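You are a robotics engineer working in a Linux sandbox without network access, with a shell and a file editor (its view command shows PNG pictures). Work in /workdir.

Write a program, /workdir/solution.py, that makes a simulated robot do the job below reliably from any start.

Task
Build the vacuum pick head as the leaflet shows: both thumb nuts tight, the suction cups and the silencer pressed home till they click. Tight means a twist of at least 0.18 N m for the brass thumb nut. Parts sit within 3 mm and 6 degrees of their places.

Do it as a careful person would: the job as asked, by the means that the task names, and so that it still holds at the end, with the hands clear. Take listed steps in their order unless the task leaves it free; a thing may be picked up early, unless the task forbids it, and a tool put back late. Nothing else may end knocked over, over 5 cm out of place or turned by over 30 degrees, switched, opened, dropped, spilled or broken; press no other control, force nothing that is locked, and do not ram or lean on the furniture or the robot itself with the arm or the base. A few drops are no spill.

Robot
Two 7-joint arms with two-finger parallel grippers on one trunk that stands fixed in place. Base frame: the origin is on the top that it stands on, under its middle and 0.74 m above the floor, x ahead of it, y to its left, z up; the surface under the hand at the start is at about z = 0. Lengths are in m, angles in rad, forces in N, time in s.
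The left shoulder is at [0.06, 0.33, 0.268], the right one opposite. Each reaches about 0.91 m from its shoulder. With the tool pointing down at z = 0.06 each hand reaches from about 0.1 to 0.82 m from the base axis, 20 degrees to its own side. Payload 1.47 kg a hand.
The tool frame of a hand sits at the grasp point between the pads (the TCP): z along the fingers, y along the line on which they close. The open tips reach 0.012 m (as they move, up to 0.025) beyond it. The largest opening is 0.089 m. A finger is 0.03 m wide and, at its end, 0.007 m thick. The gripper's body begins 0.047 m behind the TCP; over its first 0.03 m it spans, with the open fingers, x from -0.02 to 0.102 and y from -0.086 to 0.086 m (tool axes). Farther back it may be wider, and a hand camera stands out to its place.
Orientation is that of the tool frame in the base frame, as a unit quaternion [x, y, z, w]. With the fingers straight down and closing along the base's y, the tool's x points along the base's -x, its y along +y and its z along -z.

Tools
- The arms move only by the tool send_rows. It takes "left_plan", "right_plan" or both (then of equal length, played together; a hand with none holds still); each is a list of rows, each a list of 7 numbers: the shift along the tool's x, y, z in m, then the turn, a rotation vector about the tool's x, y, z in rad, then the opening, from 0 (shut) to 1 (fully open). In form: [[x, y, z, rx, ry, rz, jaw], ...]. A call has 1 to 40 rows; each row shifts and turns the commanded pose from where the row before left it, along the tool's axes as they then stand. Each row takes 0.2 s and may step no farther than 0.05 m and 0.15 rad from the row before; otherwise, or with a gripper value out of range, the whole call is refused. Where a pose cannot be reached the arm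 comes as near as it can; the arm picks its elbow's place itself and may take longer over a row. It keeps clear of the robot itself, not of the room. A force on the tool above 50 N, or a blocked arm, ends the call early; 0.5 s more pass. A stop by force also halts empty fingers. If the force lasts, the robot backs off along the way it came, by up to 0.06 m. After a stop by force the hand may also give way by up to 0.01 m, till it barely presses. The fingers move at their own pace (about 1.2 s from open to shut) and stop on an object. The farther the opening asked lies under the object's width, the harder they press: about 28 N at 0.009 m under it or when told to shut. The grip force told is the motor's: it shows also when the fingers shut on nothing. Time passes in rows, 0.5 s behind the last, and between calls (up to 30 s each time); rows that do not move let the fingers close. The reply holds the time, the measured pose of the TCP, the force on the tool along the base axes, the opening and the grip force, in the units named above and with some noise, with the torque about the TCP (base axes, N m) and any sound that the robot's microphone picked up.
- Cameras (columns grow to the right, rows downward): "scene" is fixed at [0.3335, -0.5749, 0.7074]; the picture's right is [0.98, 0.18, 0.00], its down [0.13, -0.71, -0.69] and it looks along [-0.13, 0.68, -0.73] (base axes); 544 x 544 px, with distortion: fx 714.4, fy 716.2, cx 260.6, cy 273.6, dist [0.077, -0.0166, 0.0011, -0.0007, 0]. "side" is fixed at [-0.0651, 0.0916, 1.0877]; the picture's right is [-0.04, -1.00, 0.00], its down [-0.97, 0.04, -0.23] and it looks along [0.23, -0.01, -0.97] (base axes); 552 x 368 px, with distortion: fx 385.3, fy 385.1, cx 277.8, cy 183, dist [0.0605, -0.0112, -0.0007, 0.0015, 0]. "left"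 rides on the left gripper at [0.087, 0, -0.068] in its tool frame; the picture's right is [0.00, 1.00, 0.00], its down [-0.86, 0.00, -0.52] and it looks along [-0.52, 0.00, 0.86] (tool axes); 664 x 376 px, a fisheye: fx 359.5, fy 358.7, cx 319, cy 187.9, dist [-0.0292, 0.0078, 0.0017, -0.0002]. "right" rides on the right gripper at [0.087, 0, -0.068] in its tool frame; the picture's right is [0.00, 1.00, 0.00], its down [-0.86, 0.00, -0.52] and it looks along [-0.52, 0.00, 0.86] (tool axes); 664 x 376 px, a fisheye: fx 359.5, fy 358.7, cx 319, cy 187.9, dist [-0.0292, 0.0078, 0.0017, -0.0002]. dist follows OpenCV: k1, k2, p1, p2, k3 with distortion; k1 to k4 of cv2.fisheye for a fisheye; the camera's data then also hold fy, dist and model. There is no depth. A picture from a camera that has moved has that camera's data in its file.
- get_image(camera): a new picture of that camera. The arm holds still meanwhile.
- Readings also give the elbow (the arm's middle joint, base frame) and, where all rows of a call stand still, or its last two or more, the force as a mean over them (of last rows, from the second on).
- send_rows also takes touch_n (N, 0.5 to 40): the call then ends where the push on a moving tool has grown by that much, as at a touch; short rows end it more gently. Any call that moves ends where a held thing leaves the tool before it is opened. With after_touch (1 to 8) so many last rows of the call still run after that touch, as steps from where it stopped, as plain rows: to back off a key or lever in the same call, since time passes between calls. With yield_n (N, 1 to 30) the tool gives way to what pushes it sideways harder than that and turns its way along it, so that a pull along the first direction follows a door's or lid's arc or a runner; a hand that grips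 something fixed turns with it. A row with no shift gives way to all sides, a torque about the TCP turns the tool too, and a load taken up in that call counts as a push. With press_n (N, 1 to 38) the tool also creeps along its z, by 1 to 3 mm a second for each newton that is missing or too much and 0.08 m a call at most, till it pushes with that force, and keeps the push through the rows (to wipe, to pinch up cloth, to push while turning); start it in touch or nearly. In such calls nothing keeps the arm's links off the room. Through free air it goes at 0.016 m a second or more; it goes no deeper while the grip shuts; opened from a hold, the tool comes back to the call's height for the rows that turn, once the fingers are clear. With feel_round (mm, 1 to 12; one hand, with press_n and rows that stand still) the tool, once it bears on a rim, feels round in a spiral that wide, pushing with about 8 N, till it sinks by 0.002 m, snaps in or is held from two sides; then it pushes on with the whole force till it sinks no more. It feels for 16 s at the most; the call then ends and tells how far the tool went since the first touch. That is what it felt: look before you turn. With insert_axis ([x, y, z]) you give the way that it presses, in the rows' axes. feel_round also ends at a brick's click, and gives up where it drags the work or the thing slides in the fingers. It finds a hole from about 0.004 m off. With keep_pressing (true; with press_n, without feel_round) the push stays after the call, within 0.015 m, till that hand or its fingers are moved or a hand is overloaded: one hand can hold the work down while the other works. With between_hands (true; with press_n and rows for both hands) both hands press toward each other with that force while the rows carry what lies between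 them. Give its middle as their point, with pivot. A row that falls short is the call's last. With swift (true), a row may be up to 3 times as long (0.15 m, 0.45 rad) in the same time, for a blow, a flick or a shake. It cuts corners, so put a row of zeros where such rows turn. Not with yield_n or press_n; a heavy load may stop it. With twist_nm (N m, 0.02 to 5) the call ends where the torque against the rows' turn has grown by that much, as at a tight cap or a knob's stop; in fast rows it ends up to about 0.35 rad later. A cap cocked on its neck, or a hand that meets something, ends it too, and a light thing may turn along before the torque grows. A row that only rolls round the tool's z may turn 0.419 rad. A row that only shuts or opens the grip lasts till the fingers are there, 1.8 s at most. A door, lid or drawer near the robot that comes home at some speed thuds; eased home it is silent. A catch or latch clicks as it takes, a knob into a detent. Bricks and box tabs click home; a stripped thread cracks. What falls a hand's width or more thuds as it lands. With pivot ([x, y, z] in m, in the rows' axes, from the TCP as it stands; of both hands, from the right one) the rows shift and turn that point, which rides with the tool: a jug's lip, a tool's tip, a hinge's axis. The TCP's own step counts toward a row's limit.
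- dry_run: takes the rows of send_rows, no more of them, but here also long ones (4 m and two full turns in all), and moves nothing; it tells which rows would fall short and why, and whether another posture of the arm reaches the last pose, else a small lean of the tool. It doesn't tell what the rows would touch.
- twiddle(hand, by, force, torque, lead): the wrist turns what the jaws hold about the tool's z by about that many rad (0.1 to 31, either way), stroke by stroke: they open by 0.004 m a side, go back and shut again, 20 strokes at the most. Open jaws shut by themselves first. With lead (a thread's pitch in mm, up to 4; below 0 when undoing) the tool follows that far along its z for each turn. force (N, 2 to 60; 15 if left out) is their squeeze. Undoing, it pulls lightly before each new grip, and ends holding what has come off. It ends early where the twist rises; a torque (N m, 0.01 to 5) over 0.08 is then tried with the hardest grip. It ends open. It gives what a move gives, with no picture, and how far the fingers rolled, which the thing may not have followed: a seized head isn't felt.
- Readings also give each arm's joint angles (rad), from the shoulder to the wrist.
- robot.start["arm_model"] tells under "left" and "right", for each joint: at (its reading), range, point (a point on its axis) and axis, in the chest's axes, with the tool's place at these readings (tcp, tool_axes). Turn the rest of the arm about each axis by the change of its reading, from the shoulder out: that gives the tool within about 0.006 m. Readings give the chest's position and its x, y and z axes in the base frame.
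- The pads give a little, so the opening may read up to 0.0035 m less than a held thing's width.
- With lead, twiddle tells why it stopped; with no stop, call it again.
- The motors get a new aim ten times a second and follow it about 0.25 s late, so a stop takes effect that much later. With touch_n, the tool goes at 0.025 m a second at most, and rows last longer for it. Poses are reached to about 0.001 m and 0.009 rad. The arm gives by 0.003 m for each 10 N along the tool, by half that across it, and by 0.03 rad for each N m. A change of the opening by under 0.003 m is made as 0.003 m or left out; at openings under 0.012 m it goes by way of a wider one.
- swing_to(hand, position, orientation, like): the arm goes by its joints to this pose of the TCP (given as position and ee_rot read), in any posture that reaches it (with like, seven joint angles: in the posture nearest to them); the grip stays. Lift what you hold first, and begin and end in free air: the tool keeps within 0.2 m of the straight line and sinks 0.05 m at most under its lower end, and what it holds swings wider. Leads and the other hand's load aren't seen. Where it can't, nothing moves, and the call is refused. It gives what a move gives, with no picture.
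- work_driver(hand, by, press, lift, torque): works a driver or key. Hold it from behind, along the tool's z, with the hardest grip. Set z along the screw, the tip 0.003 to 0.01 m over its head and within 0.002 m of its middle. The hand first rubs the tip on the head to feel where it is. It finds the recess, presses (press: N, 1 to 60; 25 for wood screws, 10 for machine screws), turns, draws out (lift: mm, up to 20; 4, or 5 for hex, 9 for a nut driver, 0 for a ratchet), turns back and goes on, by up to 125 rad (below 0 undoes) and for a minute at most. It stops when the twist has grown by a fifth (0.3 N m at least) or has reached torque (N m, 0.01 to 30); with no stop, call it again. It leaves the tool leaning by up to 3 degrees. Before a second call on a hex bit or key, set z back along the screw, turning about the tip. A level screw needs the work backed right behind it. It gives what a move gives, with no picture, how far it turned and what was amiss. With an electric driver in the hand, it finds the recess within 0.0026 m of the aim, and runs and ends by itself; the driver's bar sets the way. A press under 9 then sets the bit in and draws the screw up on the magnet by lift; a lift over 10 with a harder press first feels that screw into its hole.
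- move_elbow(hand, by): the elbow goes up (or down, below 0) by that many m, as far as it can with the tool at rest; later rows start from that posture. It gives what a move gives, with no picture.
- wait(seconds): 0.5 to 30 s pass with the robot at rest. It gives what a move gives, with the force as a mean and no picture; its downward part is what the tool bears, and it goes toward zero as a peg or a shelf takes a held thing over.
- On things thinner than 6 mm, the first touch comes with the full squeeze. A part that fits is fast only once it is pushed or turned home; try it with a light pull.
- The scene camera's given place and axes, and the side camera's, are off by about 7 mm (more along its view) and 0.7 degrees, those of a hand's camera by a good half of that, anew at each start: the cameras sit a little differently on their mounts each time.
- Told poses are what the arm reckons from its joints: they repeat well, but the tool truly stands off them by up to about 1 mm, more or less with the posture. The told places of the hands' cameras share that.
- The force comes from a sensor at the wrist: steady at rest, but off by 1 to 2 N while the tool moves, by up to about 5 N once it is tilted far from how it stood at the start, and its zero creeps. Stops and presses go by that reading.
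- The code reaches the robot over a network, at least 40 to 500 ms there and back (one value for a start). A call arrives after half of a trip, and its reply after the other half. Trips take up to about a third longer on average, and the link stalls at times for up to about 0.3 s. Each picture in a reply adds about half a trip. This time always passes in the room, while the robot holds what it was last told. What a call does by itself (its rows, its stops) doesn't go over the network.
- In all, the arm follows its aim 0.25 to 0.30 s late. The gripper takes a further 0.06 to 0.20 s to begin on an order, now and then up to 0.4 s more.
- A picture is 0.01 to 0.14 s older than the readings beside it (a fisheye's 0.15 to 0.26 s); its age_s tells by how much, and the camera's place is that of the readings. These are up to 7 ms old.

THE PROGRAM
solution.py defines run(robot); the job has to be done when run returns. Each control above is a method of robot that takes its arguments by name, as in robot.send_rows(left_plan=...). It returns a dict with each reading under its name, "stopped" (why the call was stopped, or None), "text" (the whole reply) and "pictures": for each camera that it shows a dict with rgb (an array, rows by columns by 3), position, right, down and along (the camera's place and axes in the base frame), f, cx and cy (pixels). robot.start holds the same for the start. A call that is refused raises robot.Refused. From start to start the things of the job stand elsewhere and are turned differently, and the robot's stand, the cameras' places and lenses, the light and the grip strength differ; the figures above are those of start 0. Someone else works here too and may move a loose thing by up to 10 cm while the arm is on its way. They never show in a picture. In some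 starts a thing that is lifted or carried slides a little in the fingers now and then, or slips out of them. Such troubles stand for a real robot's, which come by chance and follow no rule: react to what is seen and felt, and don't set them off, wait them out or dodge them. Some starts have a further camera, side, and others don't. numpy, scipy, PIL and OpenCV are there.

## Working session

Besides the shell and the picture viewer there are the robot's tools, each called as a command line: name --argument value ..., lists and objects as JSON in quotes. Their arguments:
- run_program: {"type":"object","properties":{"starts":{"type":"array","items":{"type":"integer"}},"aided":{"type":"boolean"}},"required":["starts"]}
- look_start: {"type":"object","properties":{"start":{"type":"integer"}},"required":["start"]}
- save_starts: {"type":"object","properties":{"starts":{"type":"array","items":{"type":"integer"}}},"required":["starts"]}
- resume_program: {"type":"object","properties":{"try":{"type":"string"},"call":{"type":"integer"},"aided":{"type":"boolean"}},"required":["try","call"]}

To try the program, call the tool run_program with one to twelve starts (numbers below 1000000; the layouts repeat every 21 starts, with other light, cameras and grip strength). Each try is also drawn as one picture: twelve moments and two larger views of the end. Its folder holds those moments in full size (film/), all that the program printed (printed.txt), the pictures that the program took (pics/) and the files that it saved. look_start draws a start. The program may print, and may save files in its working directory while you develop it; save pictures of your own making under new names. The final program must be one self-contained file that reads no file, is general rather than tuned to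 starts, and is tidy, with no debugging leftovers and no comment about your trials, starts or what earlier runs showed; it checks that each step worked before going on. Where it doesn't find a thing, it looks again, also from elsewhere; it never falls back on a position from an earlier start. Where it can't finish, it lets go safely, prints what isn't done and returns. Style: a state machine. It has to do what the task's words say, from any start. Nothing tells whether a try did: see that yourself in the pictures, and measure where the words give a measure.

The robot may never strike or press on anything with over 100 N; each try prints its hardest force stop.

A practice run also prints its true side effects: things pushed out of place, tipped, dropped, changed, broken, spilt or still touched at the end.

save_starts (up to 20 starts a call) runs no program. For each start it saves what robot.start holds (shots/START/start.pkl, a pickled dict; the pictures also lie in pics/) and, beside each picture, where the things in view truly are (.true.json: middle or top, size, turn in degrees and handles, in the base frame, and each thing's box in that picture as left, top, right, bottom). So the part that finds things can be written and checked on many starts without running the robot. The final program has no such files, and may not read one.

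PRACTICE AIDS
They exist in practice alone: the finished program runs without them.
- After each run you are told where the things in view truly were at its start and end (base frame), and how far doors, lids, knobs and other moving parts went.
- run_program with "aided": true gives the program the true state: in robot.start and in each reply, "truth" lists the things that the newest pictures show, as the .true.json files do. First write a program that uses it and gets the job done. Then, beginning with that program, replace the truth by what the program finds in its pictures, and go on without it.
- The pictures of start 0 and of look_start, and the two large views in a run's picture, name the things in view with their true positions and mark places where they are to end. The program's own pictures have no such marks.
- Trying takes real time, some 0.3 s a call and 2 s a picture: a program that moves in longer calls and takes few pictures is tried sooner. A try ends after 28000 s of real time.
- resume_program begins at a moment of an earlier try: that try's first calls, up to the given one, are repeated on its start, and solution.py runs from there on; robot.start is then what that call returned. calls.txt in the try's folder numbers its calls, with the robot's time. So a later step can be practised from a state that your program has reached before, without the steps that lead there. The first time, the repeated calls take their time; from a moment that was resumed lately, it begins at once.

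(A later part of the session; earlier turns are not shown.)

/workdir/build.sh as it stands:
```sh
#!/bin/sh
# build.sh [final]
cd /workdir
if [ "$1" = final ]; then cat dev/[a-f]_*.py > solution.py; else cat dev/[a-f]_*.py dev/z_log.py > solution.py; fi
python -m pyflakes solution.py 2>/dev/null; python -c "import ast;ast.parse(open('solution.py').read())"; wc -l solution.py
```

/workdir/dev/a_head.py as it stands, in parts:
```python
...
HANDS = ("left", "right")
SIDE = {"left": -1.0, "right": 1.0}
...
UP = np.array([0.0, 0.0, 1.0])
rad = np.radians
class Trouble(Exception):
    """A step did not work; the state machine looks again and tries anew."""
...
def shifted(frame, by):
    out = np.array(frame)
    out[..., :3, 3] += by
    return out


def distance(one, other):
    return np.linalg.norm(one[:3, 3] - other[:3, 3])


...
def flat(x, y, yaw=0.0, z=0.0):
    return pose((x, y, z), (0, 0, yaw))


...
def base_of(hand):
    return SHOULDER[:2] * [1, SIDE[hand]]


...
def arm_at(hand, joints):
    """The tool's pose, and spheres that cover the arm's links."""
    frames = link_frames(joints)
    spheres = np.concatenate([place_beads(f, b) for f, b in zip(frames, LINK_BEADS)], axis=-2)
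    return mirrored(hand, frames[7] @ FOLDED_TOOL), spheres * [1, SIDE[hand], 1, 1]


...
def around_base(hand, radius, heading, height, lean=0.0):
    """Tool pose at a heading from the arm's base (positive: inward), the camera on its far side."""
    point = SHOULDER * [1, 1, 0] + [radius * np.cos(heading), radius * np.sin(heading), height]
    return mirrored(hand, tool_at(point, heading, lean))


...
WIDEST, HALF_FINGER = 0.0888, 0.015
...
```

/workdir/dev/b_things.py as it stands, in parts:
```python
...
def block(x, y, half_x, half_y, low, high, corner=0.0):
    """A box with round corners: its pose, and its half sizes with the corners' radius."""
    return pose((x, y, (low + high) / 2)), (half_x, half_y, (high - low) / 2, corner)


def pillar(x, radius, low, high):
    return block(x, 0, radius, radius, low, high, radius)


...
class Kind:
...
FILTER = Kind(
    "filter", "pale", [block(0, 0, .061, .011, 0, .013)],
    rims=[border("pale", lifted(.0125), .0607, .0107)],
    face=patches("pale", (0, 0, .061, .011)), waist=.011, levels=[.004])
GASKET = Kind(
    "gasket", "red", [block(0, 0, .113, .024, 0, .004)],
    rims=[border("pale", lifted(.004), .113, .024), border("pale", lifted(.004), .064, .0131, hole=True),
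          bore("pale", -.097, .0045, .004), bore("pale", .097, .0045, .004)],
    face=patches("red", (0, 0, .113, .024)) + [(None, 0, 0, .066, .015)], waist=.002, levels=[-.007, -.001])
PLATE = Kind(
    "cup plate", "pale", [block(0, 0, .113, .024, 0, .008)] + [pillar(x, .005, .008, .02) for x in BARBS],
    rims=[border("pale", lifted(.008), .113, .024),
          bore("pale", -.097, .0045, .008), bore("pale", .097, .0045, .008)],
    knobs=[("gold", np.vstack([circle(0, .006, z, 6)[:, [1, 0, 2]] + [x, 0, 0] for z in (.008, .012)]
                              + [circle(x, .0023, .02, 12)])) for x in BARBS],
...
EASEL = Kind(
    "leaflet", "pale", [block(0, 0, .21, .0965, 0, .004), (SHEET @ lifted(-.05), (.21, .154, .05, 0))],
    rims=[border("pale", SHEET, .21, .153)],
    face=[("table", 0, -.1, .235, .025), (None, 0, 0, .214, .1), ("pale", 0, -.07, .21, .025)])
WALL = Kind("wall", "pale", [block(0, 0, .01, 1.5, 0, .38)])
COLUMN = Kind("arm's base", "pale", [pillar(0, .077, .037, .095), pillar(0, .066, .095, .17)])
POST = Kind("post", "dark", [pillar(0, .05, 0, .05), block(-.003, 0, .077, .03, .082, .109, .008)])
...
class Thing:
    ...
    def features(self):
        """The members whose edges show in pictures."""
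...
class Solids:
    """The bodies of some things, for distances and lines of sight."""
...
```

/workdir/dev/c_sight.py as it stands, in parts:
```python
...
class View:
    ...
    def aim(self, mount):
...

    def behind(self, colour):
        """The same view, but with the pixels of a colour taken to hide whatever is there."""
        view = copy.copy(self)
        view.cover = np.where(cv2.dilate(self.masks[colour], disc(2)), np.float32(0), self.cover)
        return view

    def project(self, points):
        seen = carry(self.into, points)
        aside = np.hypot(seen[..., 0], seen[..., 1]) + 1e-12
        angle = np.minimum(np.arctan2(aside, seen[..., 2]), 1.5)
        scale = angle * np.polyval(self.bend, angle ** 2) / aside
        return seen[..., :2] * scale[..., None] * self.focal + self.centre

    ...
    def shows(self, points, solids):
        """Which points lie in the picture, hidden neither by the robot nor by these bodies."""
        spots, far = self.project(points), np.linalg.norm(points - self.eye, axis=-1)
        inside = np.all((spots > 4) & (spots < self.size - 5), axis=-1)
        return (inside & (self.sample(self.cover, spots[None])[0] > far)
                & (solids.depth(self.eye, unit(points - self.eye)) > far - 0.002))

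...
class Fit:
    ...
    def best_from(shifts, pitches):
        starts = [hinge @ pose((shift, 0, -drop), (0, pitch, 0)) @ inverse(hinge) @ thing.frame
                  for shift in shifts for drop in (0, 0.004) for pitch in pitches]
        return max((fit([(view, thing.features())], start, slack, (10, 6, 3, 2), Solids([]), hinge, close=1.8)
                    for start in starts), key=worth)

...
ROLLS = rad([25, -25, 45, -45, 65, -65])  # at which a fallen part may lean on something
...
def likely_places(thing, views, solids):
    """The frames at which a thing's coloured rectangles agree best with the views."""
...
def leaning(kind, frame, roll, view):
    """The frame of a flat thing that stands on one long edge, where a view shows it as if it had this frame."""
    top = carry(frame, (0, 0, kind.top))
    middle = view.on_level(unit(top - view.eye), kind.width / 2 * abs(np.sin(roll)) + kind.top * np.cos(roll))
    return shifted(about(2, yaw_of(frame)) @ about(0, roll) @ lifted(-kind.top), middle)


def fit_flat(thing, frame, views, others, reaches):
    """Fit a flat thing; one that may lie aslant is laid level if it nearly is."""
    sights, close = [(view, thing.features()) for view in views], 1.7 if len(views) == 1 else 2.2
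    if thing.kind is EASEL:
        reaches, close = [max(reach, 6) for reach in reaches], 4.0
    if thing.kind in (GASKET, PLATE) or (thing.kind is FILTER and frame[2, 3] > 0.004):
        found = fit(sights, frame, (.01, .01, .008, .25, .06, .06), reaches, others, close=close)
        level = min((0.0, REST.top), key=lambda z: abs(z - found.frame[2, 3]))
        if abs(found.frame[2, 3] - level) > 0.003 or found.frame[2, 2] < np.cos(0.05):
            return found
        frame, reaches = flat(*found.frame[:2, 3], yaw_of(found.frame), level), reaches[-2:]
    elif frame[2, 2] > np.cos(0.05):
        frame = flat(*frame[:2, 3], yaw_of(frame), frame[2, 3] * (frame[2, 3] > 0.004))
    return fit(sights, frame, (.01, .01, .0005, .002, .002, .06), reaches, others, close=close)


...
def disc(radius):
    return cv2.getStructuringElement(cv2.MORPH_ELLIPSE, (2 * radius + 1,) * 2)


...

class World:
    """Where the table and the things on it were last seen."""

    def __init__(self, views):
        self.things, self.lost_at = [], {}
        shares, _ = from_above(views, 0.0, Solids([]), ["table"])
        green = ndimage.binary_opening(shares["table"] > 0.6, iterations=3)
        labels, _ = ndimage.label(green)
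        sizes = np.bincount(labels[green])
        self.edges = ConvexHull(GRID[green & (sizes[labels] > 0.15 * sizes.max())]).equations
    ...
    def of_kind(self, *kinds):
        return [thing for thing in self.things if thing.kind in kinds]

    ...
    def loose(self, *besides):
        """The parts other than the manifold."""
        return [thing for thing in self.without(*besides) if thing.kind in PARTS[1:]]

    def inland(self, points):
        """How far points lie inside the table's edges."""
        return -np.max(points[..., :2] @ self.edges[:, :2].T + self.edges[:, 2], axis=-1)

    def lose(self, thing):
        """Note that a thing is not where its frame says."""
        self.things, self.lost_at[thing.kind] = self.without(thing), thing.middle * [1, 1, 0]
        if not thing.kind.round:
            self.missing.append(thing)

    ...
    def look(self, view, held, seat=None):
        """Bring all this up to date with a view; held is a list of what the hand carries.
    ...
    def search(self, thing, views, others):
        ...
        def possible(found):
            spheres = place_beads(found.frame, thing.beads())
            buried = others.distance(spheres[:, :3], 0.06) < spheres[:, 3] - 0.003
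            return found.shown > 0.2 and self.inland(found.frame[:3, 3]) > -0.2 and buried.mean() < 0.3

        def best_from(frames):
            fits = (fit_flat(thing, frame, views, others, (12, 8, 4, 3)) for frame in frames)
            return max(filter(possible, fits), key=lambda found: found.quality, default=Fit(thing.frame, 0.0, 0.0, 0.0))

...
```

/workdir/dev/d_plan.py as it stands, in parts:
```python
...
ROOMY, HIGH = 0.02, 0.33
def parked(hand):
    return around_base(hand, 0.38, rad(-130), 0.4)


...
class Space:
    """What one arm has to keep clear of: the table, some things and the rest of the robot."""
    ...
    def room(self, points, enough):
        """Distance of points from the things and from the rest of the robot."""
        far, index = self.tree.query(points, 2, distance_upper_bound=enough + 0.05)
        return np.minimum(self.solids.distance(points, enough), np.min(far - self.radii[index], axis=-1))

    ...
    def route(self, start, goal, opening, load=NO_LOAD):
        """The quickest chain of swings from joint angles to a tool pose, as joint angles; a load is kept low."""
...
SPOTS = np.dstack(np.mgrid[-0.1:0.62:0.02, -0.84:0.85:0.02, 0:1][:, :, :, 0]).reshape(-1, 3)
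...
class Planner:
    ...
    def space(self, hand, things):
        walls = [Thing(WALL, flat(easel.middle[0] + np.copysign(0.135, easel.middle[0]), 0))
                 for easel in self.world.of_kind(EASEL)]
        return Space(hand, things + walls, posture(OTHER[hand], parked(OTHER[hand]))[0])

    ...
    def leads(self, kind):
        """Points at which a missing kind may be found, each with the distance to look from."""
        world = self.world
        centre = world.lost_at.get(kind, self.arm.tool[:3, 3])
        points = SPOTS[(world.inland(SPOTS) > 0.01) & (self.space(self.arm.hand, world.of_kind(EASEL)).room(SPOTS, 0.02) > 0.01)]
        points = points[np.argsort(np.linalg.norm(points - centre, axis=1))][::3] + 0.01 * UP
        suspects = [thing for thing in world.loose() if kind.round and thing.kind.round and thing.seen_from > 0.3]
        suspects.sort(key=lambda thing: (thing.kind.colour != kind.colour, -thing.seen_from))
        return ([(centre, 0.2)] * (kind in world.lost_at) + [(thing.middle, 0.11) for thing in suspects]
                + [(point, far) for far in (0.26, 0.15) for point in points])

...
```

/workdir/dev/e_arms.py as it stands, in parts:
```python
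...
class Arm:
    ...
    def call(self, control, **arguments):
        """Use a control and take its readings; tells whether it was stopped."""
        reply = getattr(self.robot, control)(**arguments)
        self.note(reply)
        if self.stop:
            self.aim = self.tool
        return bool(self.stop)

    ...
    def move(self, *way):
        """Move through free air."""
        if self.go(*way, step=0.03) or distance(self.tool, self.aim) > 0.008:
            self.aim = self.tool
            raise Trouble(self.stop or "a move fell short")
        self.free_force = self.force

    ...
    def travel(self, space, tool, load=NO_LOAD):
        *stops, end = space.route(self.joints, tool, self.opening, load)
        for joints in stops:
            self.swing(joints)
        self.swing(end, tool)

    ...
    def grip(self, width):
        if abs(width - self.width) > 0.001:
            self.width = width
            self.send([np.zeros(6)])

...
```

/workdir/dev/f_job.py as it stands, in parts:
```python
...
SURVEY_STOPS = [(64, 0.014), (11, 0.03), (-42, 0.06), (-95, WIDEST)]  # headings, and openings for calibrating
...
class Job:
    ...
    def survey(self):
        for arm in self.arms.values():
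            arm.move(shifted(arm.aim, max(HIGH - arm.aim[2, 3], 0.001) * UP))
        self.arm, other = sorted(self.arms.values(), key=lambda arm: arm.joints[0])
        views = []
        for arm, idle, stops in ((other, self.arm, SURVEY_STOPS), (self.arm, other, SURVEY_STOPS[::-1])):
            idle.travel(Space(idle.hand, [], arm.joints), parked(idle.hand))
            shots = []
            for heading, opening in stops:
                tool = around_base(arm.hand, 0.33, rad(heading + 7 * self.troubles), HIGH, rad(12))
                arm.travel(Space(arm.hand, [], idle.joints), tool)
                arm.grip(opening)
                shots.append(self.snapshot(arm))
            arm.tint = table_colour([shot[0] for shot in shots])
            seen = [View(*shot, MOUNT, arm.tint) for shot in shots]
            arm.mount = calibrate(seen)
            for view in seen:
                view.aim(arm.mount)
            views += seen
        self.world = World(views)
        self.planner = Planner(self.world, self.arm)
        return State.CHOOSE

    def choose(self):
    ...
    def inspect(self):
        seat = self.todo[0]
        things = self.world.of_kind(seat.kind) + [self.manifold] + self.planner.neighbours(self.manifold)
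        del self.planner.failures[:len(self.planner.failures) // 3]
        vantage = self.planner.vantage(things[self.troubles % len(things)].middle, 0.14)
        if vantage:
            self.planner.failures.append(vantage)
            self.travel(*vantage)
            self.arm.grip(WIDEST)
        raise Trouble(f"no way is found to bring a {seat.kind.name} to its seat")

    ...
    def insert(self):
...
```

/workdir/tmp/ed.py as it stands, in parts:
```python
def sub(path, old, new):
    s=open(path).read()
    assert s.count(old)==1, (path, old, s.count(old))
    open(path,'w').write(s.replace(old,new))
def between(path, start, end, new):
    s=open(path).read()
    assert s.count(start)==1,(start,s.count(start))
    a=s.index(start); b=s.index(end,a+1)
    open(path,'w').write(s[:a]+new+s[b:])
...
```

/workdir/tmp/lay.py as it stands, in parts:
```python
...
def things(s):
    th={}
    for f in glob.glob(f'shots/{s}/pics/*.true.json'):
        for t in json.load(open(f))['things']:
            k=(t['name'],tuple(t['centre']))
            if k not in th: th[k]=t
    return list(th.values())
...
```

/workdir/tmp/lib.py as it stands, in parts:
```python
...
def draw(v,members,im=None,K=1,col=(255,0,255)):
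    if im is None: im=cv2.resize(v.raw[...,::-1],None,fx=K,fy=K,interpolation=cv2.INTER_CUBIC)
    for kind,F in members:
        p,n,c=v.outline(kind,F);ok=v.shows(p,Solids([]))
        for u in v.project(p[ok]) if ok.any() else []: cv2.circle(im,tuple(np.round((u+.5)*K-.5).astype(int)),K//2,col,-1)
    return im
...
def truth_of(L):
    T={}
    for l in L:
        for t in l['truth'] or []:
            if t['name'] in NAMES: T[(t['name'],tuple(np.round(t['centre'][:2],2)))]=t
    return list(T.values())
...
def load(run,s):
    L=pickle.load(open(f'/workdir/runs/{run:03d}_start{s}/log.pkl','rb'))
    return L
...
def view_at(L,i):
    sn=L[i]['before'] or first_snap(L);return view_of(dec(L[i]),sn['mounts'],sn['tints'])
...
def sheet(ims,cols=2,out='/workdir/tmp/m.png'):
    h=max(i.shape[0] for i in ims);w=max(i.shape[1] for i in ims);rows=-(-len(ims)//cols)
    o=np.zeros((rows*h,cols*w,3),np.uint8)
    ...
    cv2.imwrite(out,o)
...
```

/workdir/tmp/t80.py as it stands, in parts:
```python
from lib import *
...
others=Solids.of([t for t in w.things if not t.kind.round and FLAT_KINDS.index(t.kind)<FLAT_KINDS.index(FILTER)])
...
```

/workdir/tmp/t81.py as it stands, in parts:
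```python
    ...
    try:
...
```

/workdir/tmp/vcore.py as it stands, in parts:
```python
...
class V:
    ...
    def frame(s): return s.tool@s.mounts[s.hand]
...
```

run_program --starts '[189,105]' --aided true

```text
start 189: the program ran to its end; ended at 3 s after 2 calls; force stops 0; side effects: none; picture: runs/038_start189/film.png
truly, at the start (base frame, m): sintered filter middle [0.086, 0.188, 0.007], turned 98.0 degrees; hard gasket middle [0.146, 0.509, 0.016], turned -104.0 degrees; cup plate middle [0.284, 0.415, 0.017], turned 62.0 degrees; brass thumb nut middle [0.329, -0.019, 0.008], turned -9.0 degrees; brass thumb nut middle [0.071, 0.05, 0.008], turned 70.0 degrees; suction cup middle [0.009, 0.226, 0.012], turned 172.0 degrees; suction cup middle [0.343, -0.138, 0.012], turned 131.0 degrees; suction cup middle [0.281, 0.267, 0.012], turned 166.0 degrees; suction cup middle [0.159, -0.252, 0.012], turned 103.0 degrees; suction cup middle [0.091, 0.023, 0.007], turned 29.0 degrees; plug-in silencer middle [0.079, -0.158, 0.02], turned -20.0 degrees; pick head leaflet middle [0.482, 0.109, 0.133], turned -94.0 degrees; peg board middle [0.25, -0.075, 0.011], turned -90.0 degrees; shipper leaflet middle [0.861, 0.285, 0.133], turned 90.0 degrees; plate rest middle [0.19, 0.498, 0.007], turned -104.0 degrees
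truly, at the end (base frame, m): sintered filter middle [0.086, 0.188, 0.007], turned 98.0 degrees; hard gasket middle [0.146, 0.509, 0.016], turned -104.0 degrees; cup plate middle [0.284, 0.415, 0.017], turned 62.0 degrees; brass thumb nut middle [0.329, -0.019, 0.008], turned -9.0 degrees; brass thumb nut middle [0.071, 0.05, 0.008], turned 70.0 degrees; suction cup middle [0.009, 0.226, 0.012], turned 172.0 degrees; suction cup middle [0.343, -0.138, 0.012], turned 131.0 degrees; suction cup middle [0.281, 0.267, 0.012], turned 166.0 degrees; suction cup middle [0.159, -0.252, 0.012], turned 103.0 degrees; suction cup middle [0.091, 0.023, 0.007], turned 29.0 degrees; plug-in silencer middle [0.079, -0.158, 0.02], turned -20.0 degrees; pick head leaflet middle [0.482, 0.109, 0.133], turned -94.0 degrees; peg board middle [0.25, -0.075, 0.011], turned -90.0 degrees; shipper leaflet middle [0.861, 0.285, 0.133], turned 90.0 degrees; plate rest middle [0.19, 0.498, 0.007], turned -104.0 degrees
left [1.237, 1.094, -1.976, 1.925, 0.976, 1.74, 2.3] [0.5065, 0.3691, 0.2746] [0.188, 0.1091, 0.4208]
left [1.817, 0.255, -2.011, 2.009, 0.243, 1.251, 2.859] [0.5067, 0.369, 0.2746] [0.093, 0.268, 0.557] None 1.6 clock: 1.6 left_position: [0.5067, 0.369, 0.2746] left_ee_rot: [0.0, 1.0, 0.0, 0.0] left_force: [0.2, -0.2, 0.0] left_wrist_torque: [0.04, 0.04, -0.01] left_opening: 0.0889 left_grip_force: 0.1 left_j
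right [0.504, 0.009, 0.079, 1.972, 0.0, 1.161, -2.559] [0.4575, -0.0682, 0.2477] [0.106, -0.3001, 0.5611]
right [0.504, 0.009, 0.079, 1.972, 0.0, 1.161, -2.559] [0.4575, -0.0681, 0.2477] [0.106, -0.3001, 0.5611] None 2.6 clock: 2.6 left_position: [0.5067, 0.369, 0.2746] left_ee_rot: [0.0, 1.0, 0.0, 0.0] left_force: [0.3, -0.5, 0.0] left_wrist_torque: [0.06, 0.05, 0.0] left_opening: 0.0889 left_grip_force: 0.1 left_joi

start 105: the program ran to its end; ended at 3 s after 2 calls; force stops 0; side effects: none; picture: runs/038_start105/film.png
truly, at the start (base frame, m): sintered filter middle [0.086, 0.187, 0.007], turned 98.0 degrees; hard gasket middle [0.146, 0.509, 0.016], turned -104.0 degrees; cup plate middle [0.285, 0.414, 0.017], turned 62.0 degrees; brass thumb nut middle [0.329, -0.019, 0.008], turned -9.0 degrees; brass thumb nut middle [0.071, 0.05, 0.008], turned 70.0 degrees; suction cup middle [0.009, 0.226, 0.012], turned 172.0 degrees; suction cup middle [0.343, -0.138, 0.012], turned 131.0 degrees; suction cup middle [0.281, 0.267, 0.012], turned 166.0 degrees; suction cup middle [0.159, -0.252, 0.012], turned 103.0 degrees; suction cup middle [0.091, 0.023, 0.007], turned 29.0 degrees; plug-in silencer middle [0.079, -0.158, 0.02], turned -20.0 degrees; pick head leaflet middle [0.482, 0.109, 0.133], turned -94.0 degrees; peg board middle [0.25, -0.075, 0.011], turned -90.0 degrees; vacuum manifold middle [0.16, 0.234, 0.024], turned -90.0 degrees; plate rest middle [0.19, 0.498, 0.007], turned -104.0 degrees
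truly, at the end (base frame, m): sintered filter middle [0.086, 0.187, 0.007], turned 98.0 degrees; hard gasket middle [0.146, 0.509, 0.016], turned -104.0 degrees; cup plate middle [0.285, 0.414, 0.017], turned 62.0 degrees; brass thumb nut middle [0.329, -0.019, 0.008], turned -9.0 degrees; brass thumb nut middle [0.071, 0.05, 0.008], turned 70.0 degrees; suction cup middle [0.009, 0.226, 0.012], turned 172.0 degrees; suction cup middle [0.343, -0.138, 0.012], turned 131.0 degrees; suction cup middle [0.281, 0.267, 0.012], turned 166.0 degrees; suction cup middle [0.159, -0.252, 0.012], turned 103.0 degrees; suction cup middle [0.091, 0.023, 0.007], turned 29.0 degrees; plug-in silencer middle [0.079, -0.158, 0.02], turned -20.0 degrees; pick head leaflet middle [0.482, 0.109, 0.133], turned -94.0 degrees; peg board middle [0.25, -0.075, 0.011], turned -90.0 degrees; vacuum manifold middle [0.16, 0.234, 0.024], turned -90.0 degrees; plate rest middle [0.19, 0.498, 0.007], turned -104.0 degrees
left [1.381, -0.932, -0.75, 2.231, -0.585, 1.669, -2.335] [0.37, 0.2781, 0.3246] [0.055, 0.545, 0.474]
left [0.546, -0.592, -0.279, 2.274, -0.157, 1.443, -2.812] [0.3699, 0.2781, 0.3247] [-0.0358, 0.405, 0.5391] None 1.7 clock: 1.7 left_position: [0.3699, 0.2781, 0.3247] left_ee_rot: [0.002, 1.0, 0.001, 0.0] left_force: [-0.3, -0.1, 0.0] left_wrist_torque: [0.02, -0.05, 0.01] left_opening: 0.0889 left_grip_force: 0.0 
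right [0.531, -0.079, 0.0, 1.988, 0.0, 1.232, -2.611] [0.4517, -0.1, 0.2765] [0.086, -0.3148, 0.5639]
right [0.531, -0.079, 0.002, 1.988, 0.0, 1.23, -2.611] [0.4517, -0.0999, 0.2765] [0.086, -0.3148, 0.5639] None 2.9 clock: 2.9 left_position: [0.37, 0.278, 0.3248] left_ee_rot: [0.002, 1.0, 0.001, 0.0] left_force: [0.1, -0.1, 0.0] left_wrist_torque: [0.02, 0.02, 0.0] left_opening: 0.0889 left_grip_force: 0.0 left_j
```

```bash
cd /workdir/tmp; export OMP_NUM_THREADS=1; cat ed.py; python - <<'E'
from ed import *
sub(B,'''WALL = Kind(''','''UNSEEN = Kind("whatever may stand on the table", "pale", [block(0, 0, 1.2, 1.2, 0, .27)])
WALL = Kind(''')
sub(F,'''            arm.move(shifted(arm.aim, max(HIGH - arm.aim[2, 3], 0.001) * UP))
        self.arm, other = sorted(self.arms.values(), key=lambda arm: arm.joints[0])
        views = []
''','''            arm.move(shifted(arm.aim, max(HIGH - arm.aim[2, 3], 0.001) * UP))
            arm.call("move_elbow", hand=arm.hand, by=0.3)
        self.arm, other = sorted(self.arms.values(), key=lambda arm: SIDE[arm.hand] * arm.tool[1, 3])
        views, unseen = [], [Thing(UNSEEN, np.eye(4))]
''')
sub(F,'Space(idle.hand, [], arm.joints)','Space(idle.hand, unseen, arm.joints)')
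sub(F,'Space(arm.hand, [], idle.joints)','Space(arm.hand, unseen, idle.joints)')
E
cat > t97.py <<'E'
from lib import *
P=pickle.load(open('postures.pkl','rb'))
P[1890]=dict(P[189]);P[1890]['left']=np.array([1.817, 0.255, -2.011, 1.85, 0.243, 1.4, 2.859])
un=[Thing(UNSEEN,np.eye(4))]
for s,q in P.items():
    q=dict(q);T={h:arm_at(h,q[h])[0] for h in HANDS}
    a,b=sorted(HANDS,key=lambda h:SIDE[h]*T[h][1,3]);low=9;n=0
    try:
        for arm,idle,stops in((b,a,SURVEY_STOPS),(a,b,SURVEY_STOPS[::-1])):
            for h,o,tool in [(idle,arm,parked(idle))]+[(arm,idle,around_base(arm,.33,rad(hd),HIGH,rad(12))) for hd,_ in stops]:
                for j in Space(h,un,q[o]).route(q[h],tool,WIDEST):
                    low=min(low,arm_at(h,np.linspace(q[h],j,20))[0][:,2,3].min());q[h]=j;n+=1
    except Trouble as x: print(s,'FAIL',h,x);continue
    if low<.3 or n>12: print(s,round(low,3),n)
E
time python t97.py
```

```text
def sub(path, old, new):
    s=open(path).read()
    assert s.count(old)==1, (path, old, s.count(old))
    open(path,'w').write(s.replace(old,new))
def between(path, start, end, new):
    s=open(path).read()
    assert s.count(start)==1,(start,s.count(start))
    a=s.index(start); b=s.index(end,a+1)
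    open(path,'w').write(s[:a]+new+s[b:])
A,B,C,D,E,F=['/workdir/dev/'+n for n in 'a_head.py b_things.py c_sight.py d_plan.py e_arms.py f_job.py'.split()]
19 0.297 10
113 0.293 11
149 0.3 10
154 0.293 10
159 0.293 10
189 FAIL left there is no free way for the arm
real	0m5.186s
user	0m5.127s
sys	0m0.032s
```

```bash
cd /workdir/tmp; export OMP_NUM_THREADS=1; python - <<'E'
from ed import *
sub(C,'''    def behind(self, colour):
        """The same view, but with the pixels of a colour taken to hide whatever is there."""
        view = copy.copy(self)
        view.cover = np.where(cv2.dilate(self.masks[colour], disc(2)), np.float32(0), self.cover)
        return view
''','''    def behind(self, *colours):
        """The same view, but with the pixels of some colours taken to hide whatever is there."""
        view = copy.copy(self)
        for colour in colours:
            view.cover = np.where(cv2.dilate(self.masks[colour], disc(2)), np.float32(0), view.cover)
        return view
''')
sub(C,'''    sights, close = [(view, thing.features()) for view in views], 1.7 if len(views) == 1 else 2.2
''','''    riders = ("blue", "gold") if thing.kind is FILTER else ()
    sights, close = [(view.behind(*riders), thing.features()) for view in views], 1.7 if len(views) == 1 else 2.2
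''')
sub(C,'''            buried = others.distance(spheres[:, :3], 0.06) < spheres[:, 3] - 0.003
''','''            buried = (others + FEET).distance(spheres[:, :3], 0.06) < spheres[:, 3] - 0.003
''')
sub(C,'''class World:
    """Where''','''FEET = Solids([(FOOT, flat(*base_of(hand))) for hand in HANDS])


class World:
    """Where''')
sub(B,'''COLUMN = Kind(''','''FOOT = Kind("arm's flange", "pale", [pillar(0, .064, -.01, .037)])
COLUMN = Kind(''')
sub(F,'''        self.world = World(views)
        self.planner''','''        self.world = World(views)
        if not self.world.of_kind(EASEL) and self.troubles < 2:
            raise Trouble("the leaflet, which the arms must keep clear of, does not show")
        self.planner''')
sub(F,'''        vantage = self.planner.vantage(things[self.troubles % len(things)].middle, 0.14)
        if vantage:
            self.planner.failures.append(vantage)
            self.travel(*vantage)
            self.arm.grip(WIDEST)
''','''        thing = things[self.troubles % len(things)]
        vantage = self.planner.vantage(thing.middle, 0.14)
        if vantage:
            self.planner.failures.append(vantage)
            self.travel(*vantage)
            self.arm.grip(WIDEST)
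            self.look()
            if thing in self.world.loose() and not thing.fresh:
                self.world.lose(thing)
''')
E
python t80.py 37 194; (timeout 560 python t81.py 0 2 > r0.txt 2>&1 &  timeout 560 python t81.py 1 2 > r1.txt 2>&1; wait); cat r0.txt r1.txt
```

```text
['leaflet[-176, 166, 2]*', 'gasket[223, -137, 15]*', 'manifold[191, 215, 11]*', 'cup plat[164, -93, 18]*', 'peg boar[101, 527, 8]*', 'plate re[182, -125, 7]*', 'suction [16, 657, 13]*', 'silencer[193, 621, 19]*', 'suction [198, 586, 13]*', 'suction [25, 415, 13]*', 'thumb nu[246, 425, 8]*', 'suction [326, 417, 12]*', 'suction [289, 451, 13]*', 'thumb nu[317, 243, 8]*']
['leaflet', 'gasket', 'manifold', 'cup plate', 'peg board', 'plate rest', 'filter']
[0.304 0.4   0.   ] [ 0.303  0.4   -0.   ] 0.52 2.5 25.1
[0.308 0.368 0.   ] [ 0.309  0.376 -0.   ] 0.2 2.5 25.1
[0.296 0.432 0.   ] [ 0.296  0.432 -0.   ] 0.0 2.87 35.1
[0.096 0.292 0.   ] [ 0.097  0.293 -0.   ] 0.14 1.77 21.0
true [0.301 0.4   0.   ] [ 0.303  0.4   -0.   ] 0.51 2.5 25.0
037 194 ['MISS filter[0.301, 0.4, 0.007]']
46 surveys
027 31 ['MISS plate rest[0.18, -0.585, 0.007]']
030 160 ['MISS filter[0.06, -0.496, 0.007]']
037 189 ['MISS leaflet[0.307, -0.149, 0.162]', 'MISS peg board[0.174, -0.111, 0.011]', 'MISS leaflet[0.33, -0.13, 0.144]']
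46 surveys
```

```bash
cd /workdir/tmp; export OMP_NUM_THREADS=1; cat > t98.py <<'E'
from lib import *
L=load(int(sys.argv[1]),sys.argv[2]);views=[view_at(L,i) for i in range(8)]
w=World(views)
f=next(t for t in w.things+w.missing if t.kind is FILTER)
others=Solids.of([t for t in w.things if not t.kind.round and t is not f])
tr=next(t for t in truth_of(L[:8]) if t['name']=='sintered filter');fr=flat(*tr['centre'][:2],rad(tr['yaw']))
r=fit_flat(f,fr,views,others,(12,8,4,3));print(r.quality)
ims=[]
for v in views:
    if v.shows(fr[None,:3,3]+[0,0,.013],Solids([])).all():
        q=fit_flat(f,fr,[v],others,(12,8,4,3));print(q.quality,q.shown,q.frame[:3,3].round(3))
        c=v.project(fr[:3,3]).astype(int);K=4
        im=draw(v.behind('blue','gold'),[(FILTER,r.frame)],K=K)
        ims.append(im[max(c[1]-60,0)*K:(c[1]+60)*K,max(c[0]-60,0)*K:(c[0]+60)*K])
sheet(ims,3)
E
python t98.py 37 194
```

```text
0.5138853947660309
0.9708748407621394 0.9333337795535479 [ 0.302  0.403 -0.   ]
0.9540636085131345 0.7000008694292331 [ 0.304  0.4   -0.   ]
0.9589092807151118 0.7000306460923366 [ 0.302  0.396 -0.   ]
```

View /workdir/tmp/m.png

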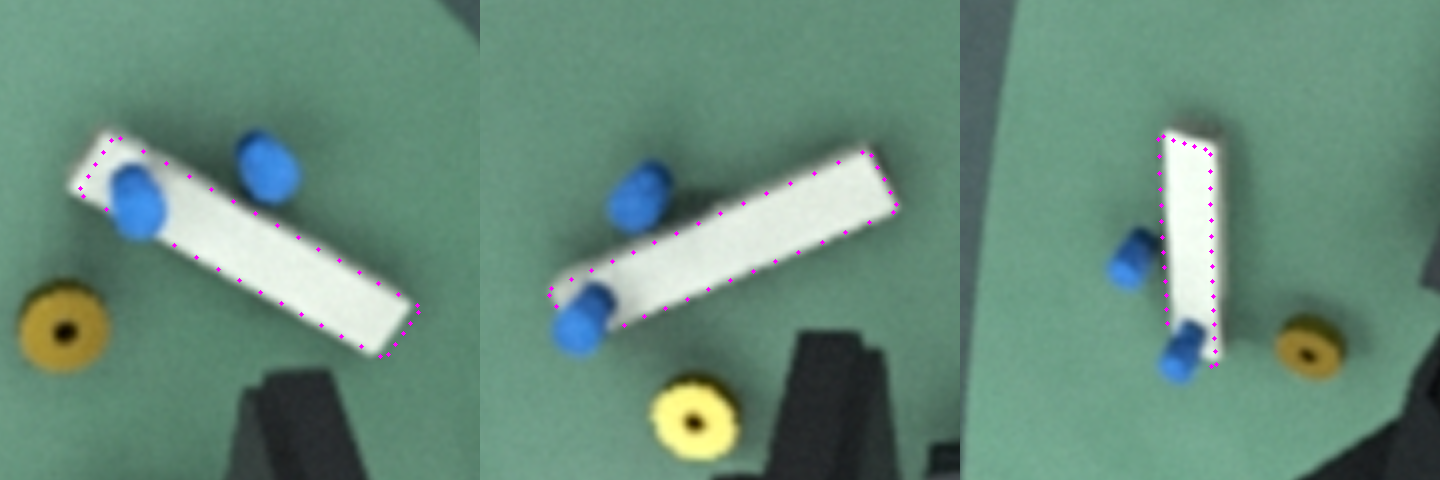

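```bash
cd /workdir/tmp; export OMP_NUM_THREADS=1; python - <<'E'
from ed import *
between(C,'''        def best_from(frames):
            fits = (fit_flat''','''        if best.quality > 0.55:''','''        def best_from(frames, groups):
            fits = (fit_flat(thing, frame, group, others, (12, 8, 4, 3)) for frame in frames for group in groups)
            return max(filter(possible, fits), key=lambda found: found.quality, default=Fit(thing.frame, 0.0, 0.0, 0.0))

        places = likely_places(thing, views, others)
        best = best_from(places, [views])
        if best.quality <= 0.55 and thing.kind is not EASEL and len(views) > 1:  # far views may disagree a little
            best = best_from(places[:1], [[view] for view in views])
        if best.quality < 0.7 and thing.kind in (GASKET, PLATE) and len(views) == 1:
            leans = [leaning(thing.kind, frame, roll, views[0]) for frame in places[:2] for roll in ROLLS]
            other = best_from(leans, [views])
            best = other if other.quality > best.quality + 0.05 else best
''')
E
python t80.py 37 194 | head -1; (timeout 560 python t81.py 0 2 > r0.txt 2>&1 &  timeout 560 python t81.py 1 2 > r1.txt 2>&1; wait); cat r0.txt r1.txt
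```

```text
['leaflet[-176, 166, 2]*', 'gasket[223, -137, 15]*', 'manifold[191, 215, 11]*', 'cup plat[164, -93, 18]*', 'peg boar[101, 527, 8]*', 'plate re[182, -125, 7]*', 'filter[302, 403, 7]*', 'suction [16, 657, 13]*', 'silencer[193, 621, 19]*', 'suction [198, 586, 13]*', 'suction [25, 415, 13]*', 'thumb nu[246, 425, 8]*', 'suction [326, 417, 12]*', 'suction [295, 444, 26]*', 'thumb nu[317, 243, 8]*']
46 surveys
037 189 ['MISS leaflet[0.307, -0.149, 0.162]', 'MISS leaflet[0.33, -0.13, 0.144]']
46 surveys
```

```bash
cd /workdir; export OMP_NUM_THREADS=1; python - <<'E'
import sys;sys.path.insert(0,'tmp')
from ed import *
sub(D,'''        points = SPOTS[(world.inland(SPOTS) > 0.01) & (self.space(self.arm.hand, world.of_kind(EASEL)).room(SPOTS, 0.02) > 0.01)]
''','''        room = self.space(self.arm.hand, world.of_kind(EASEL)).room(SPOTS, 0.02)
        points = SPOTS[np.minimum(world.inland(SPOTS), room) > 0.01]
''')
E
./build.sh; P=0.3 python tmp/smoke.py 6 2>&1 | tail -12
```

```text
2406 solution.py
CARRY: the thumb nut is not in the fingers
CARRY: the thumb nut is not in the fingers
CHOOSE: the thumb nut does not show clearly
RELEASE: the suction cup is not home
INSERT: the suction cup does not find its way in
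CARRY: the suction cup is not in the fingers
CHOOSE: the suction cup does not show clearly
CHOOSE: the suction cup does not show clearly
INSERT: the suction cup does not find its way in
CARRY: the silencer is not in the fingers
The pick head is built.
6 calls 527
```

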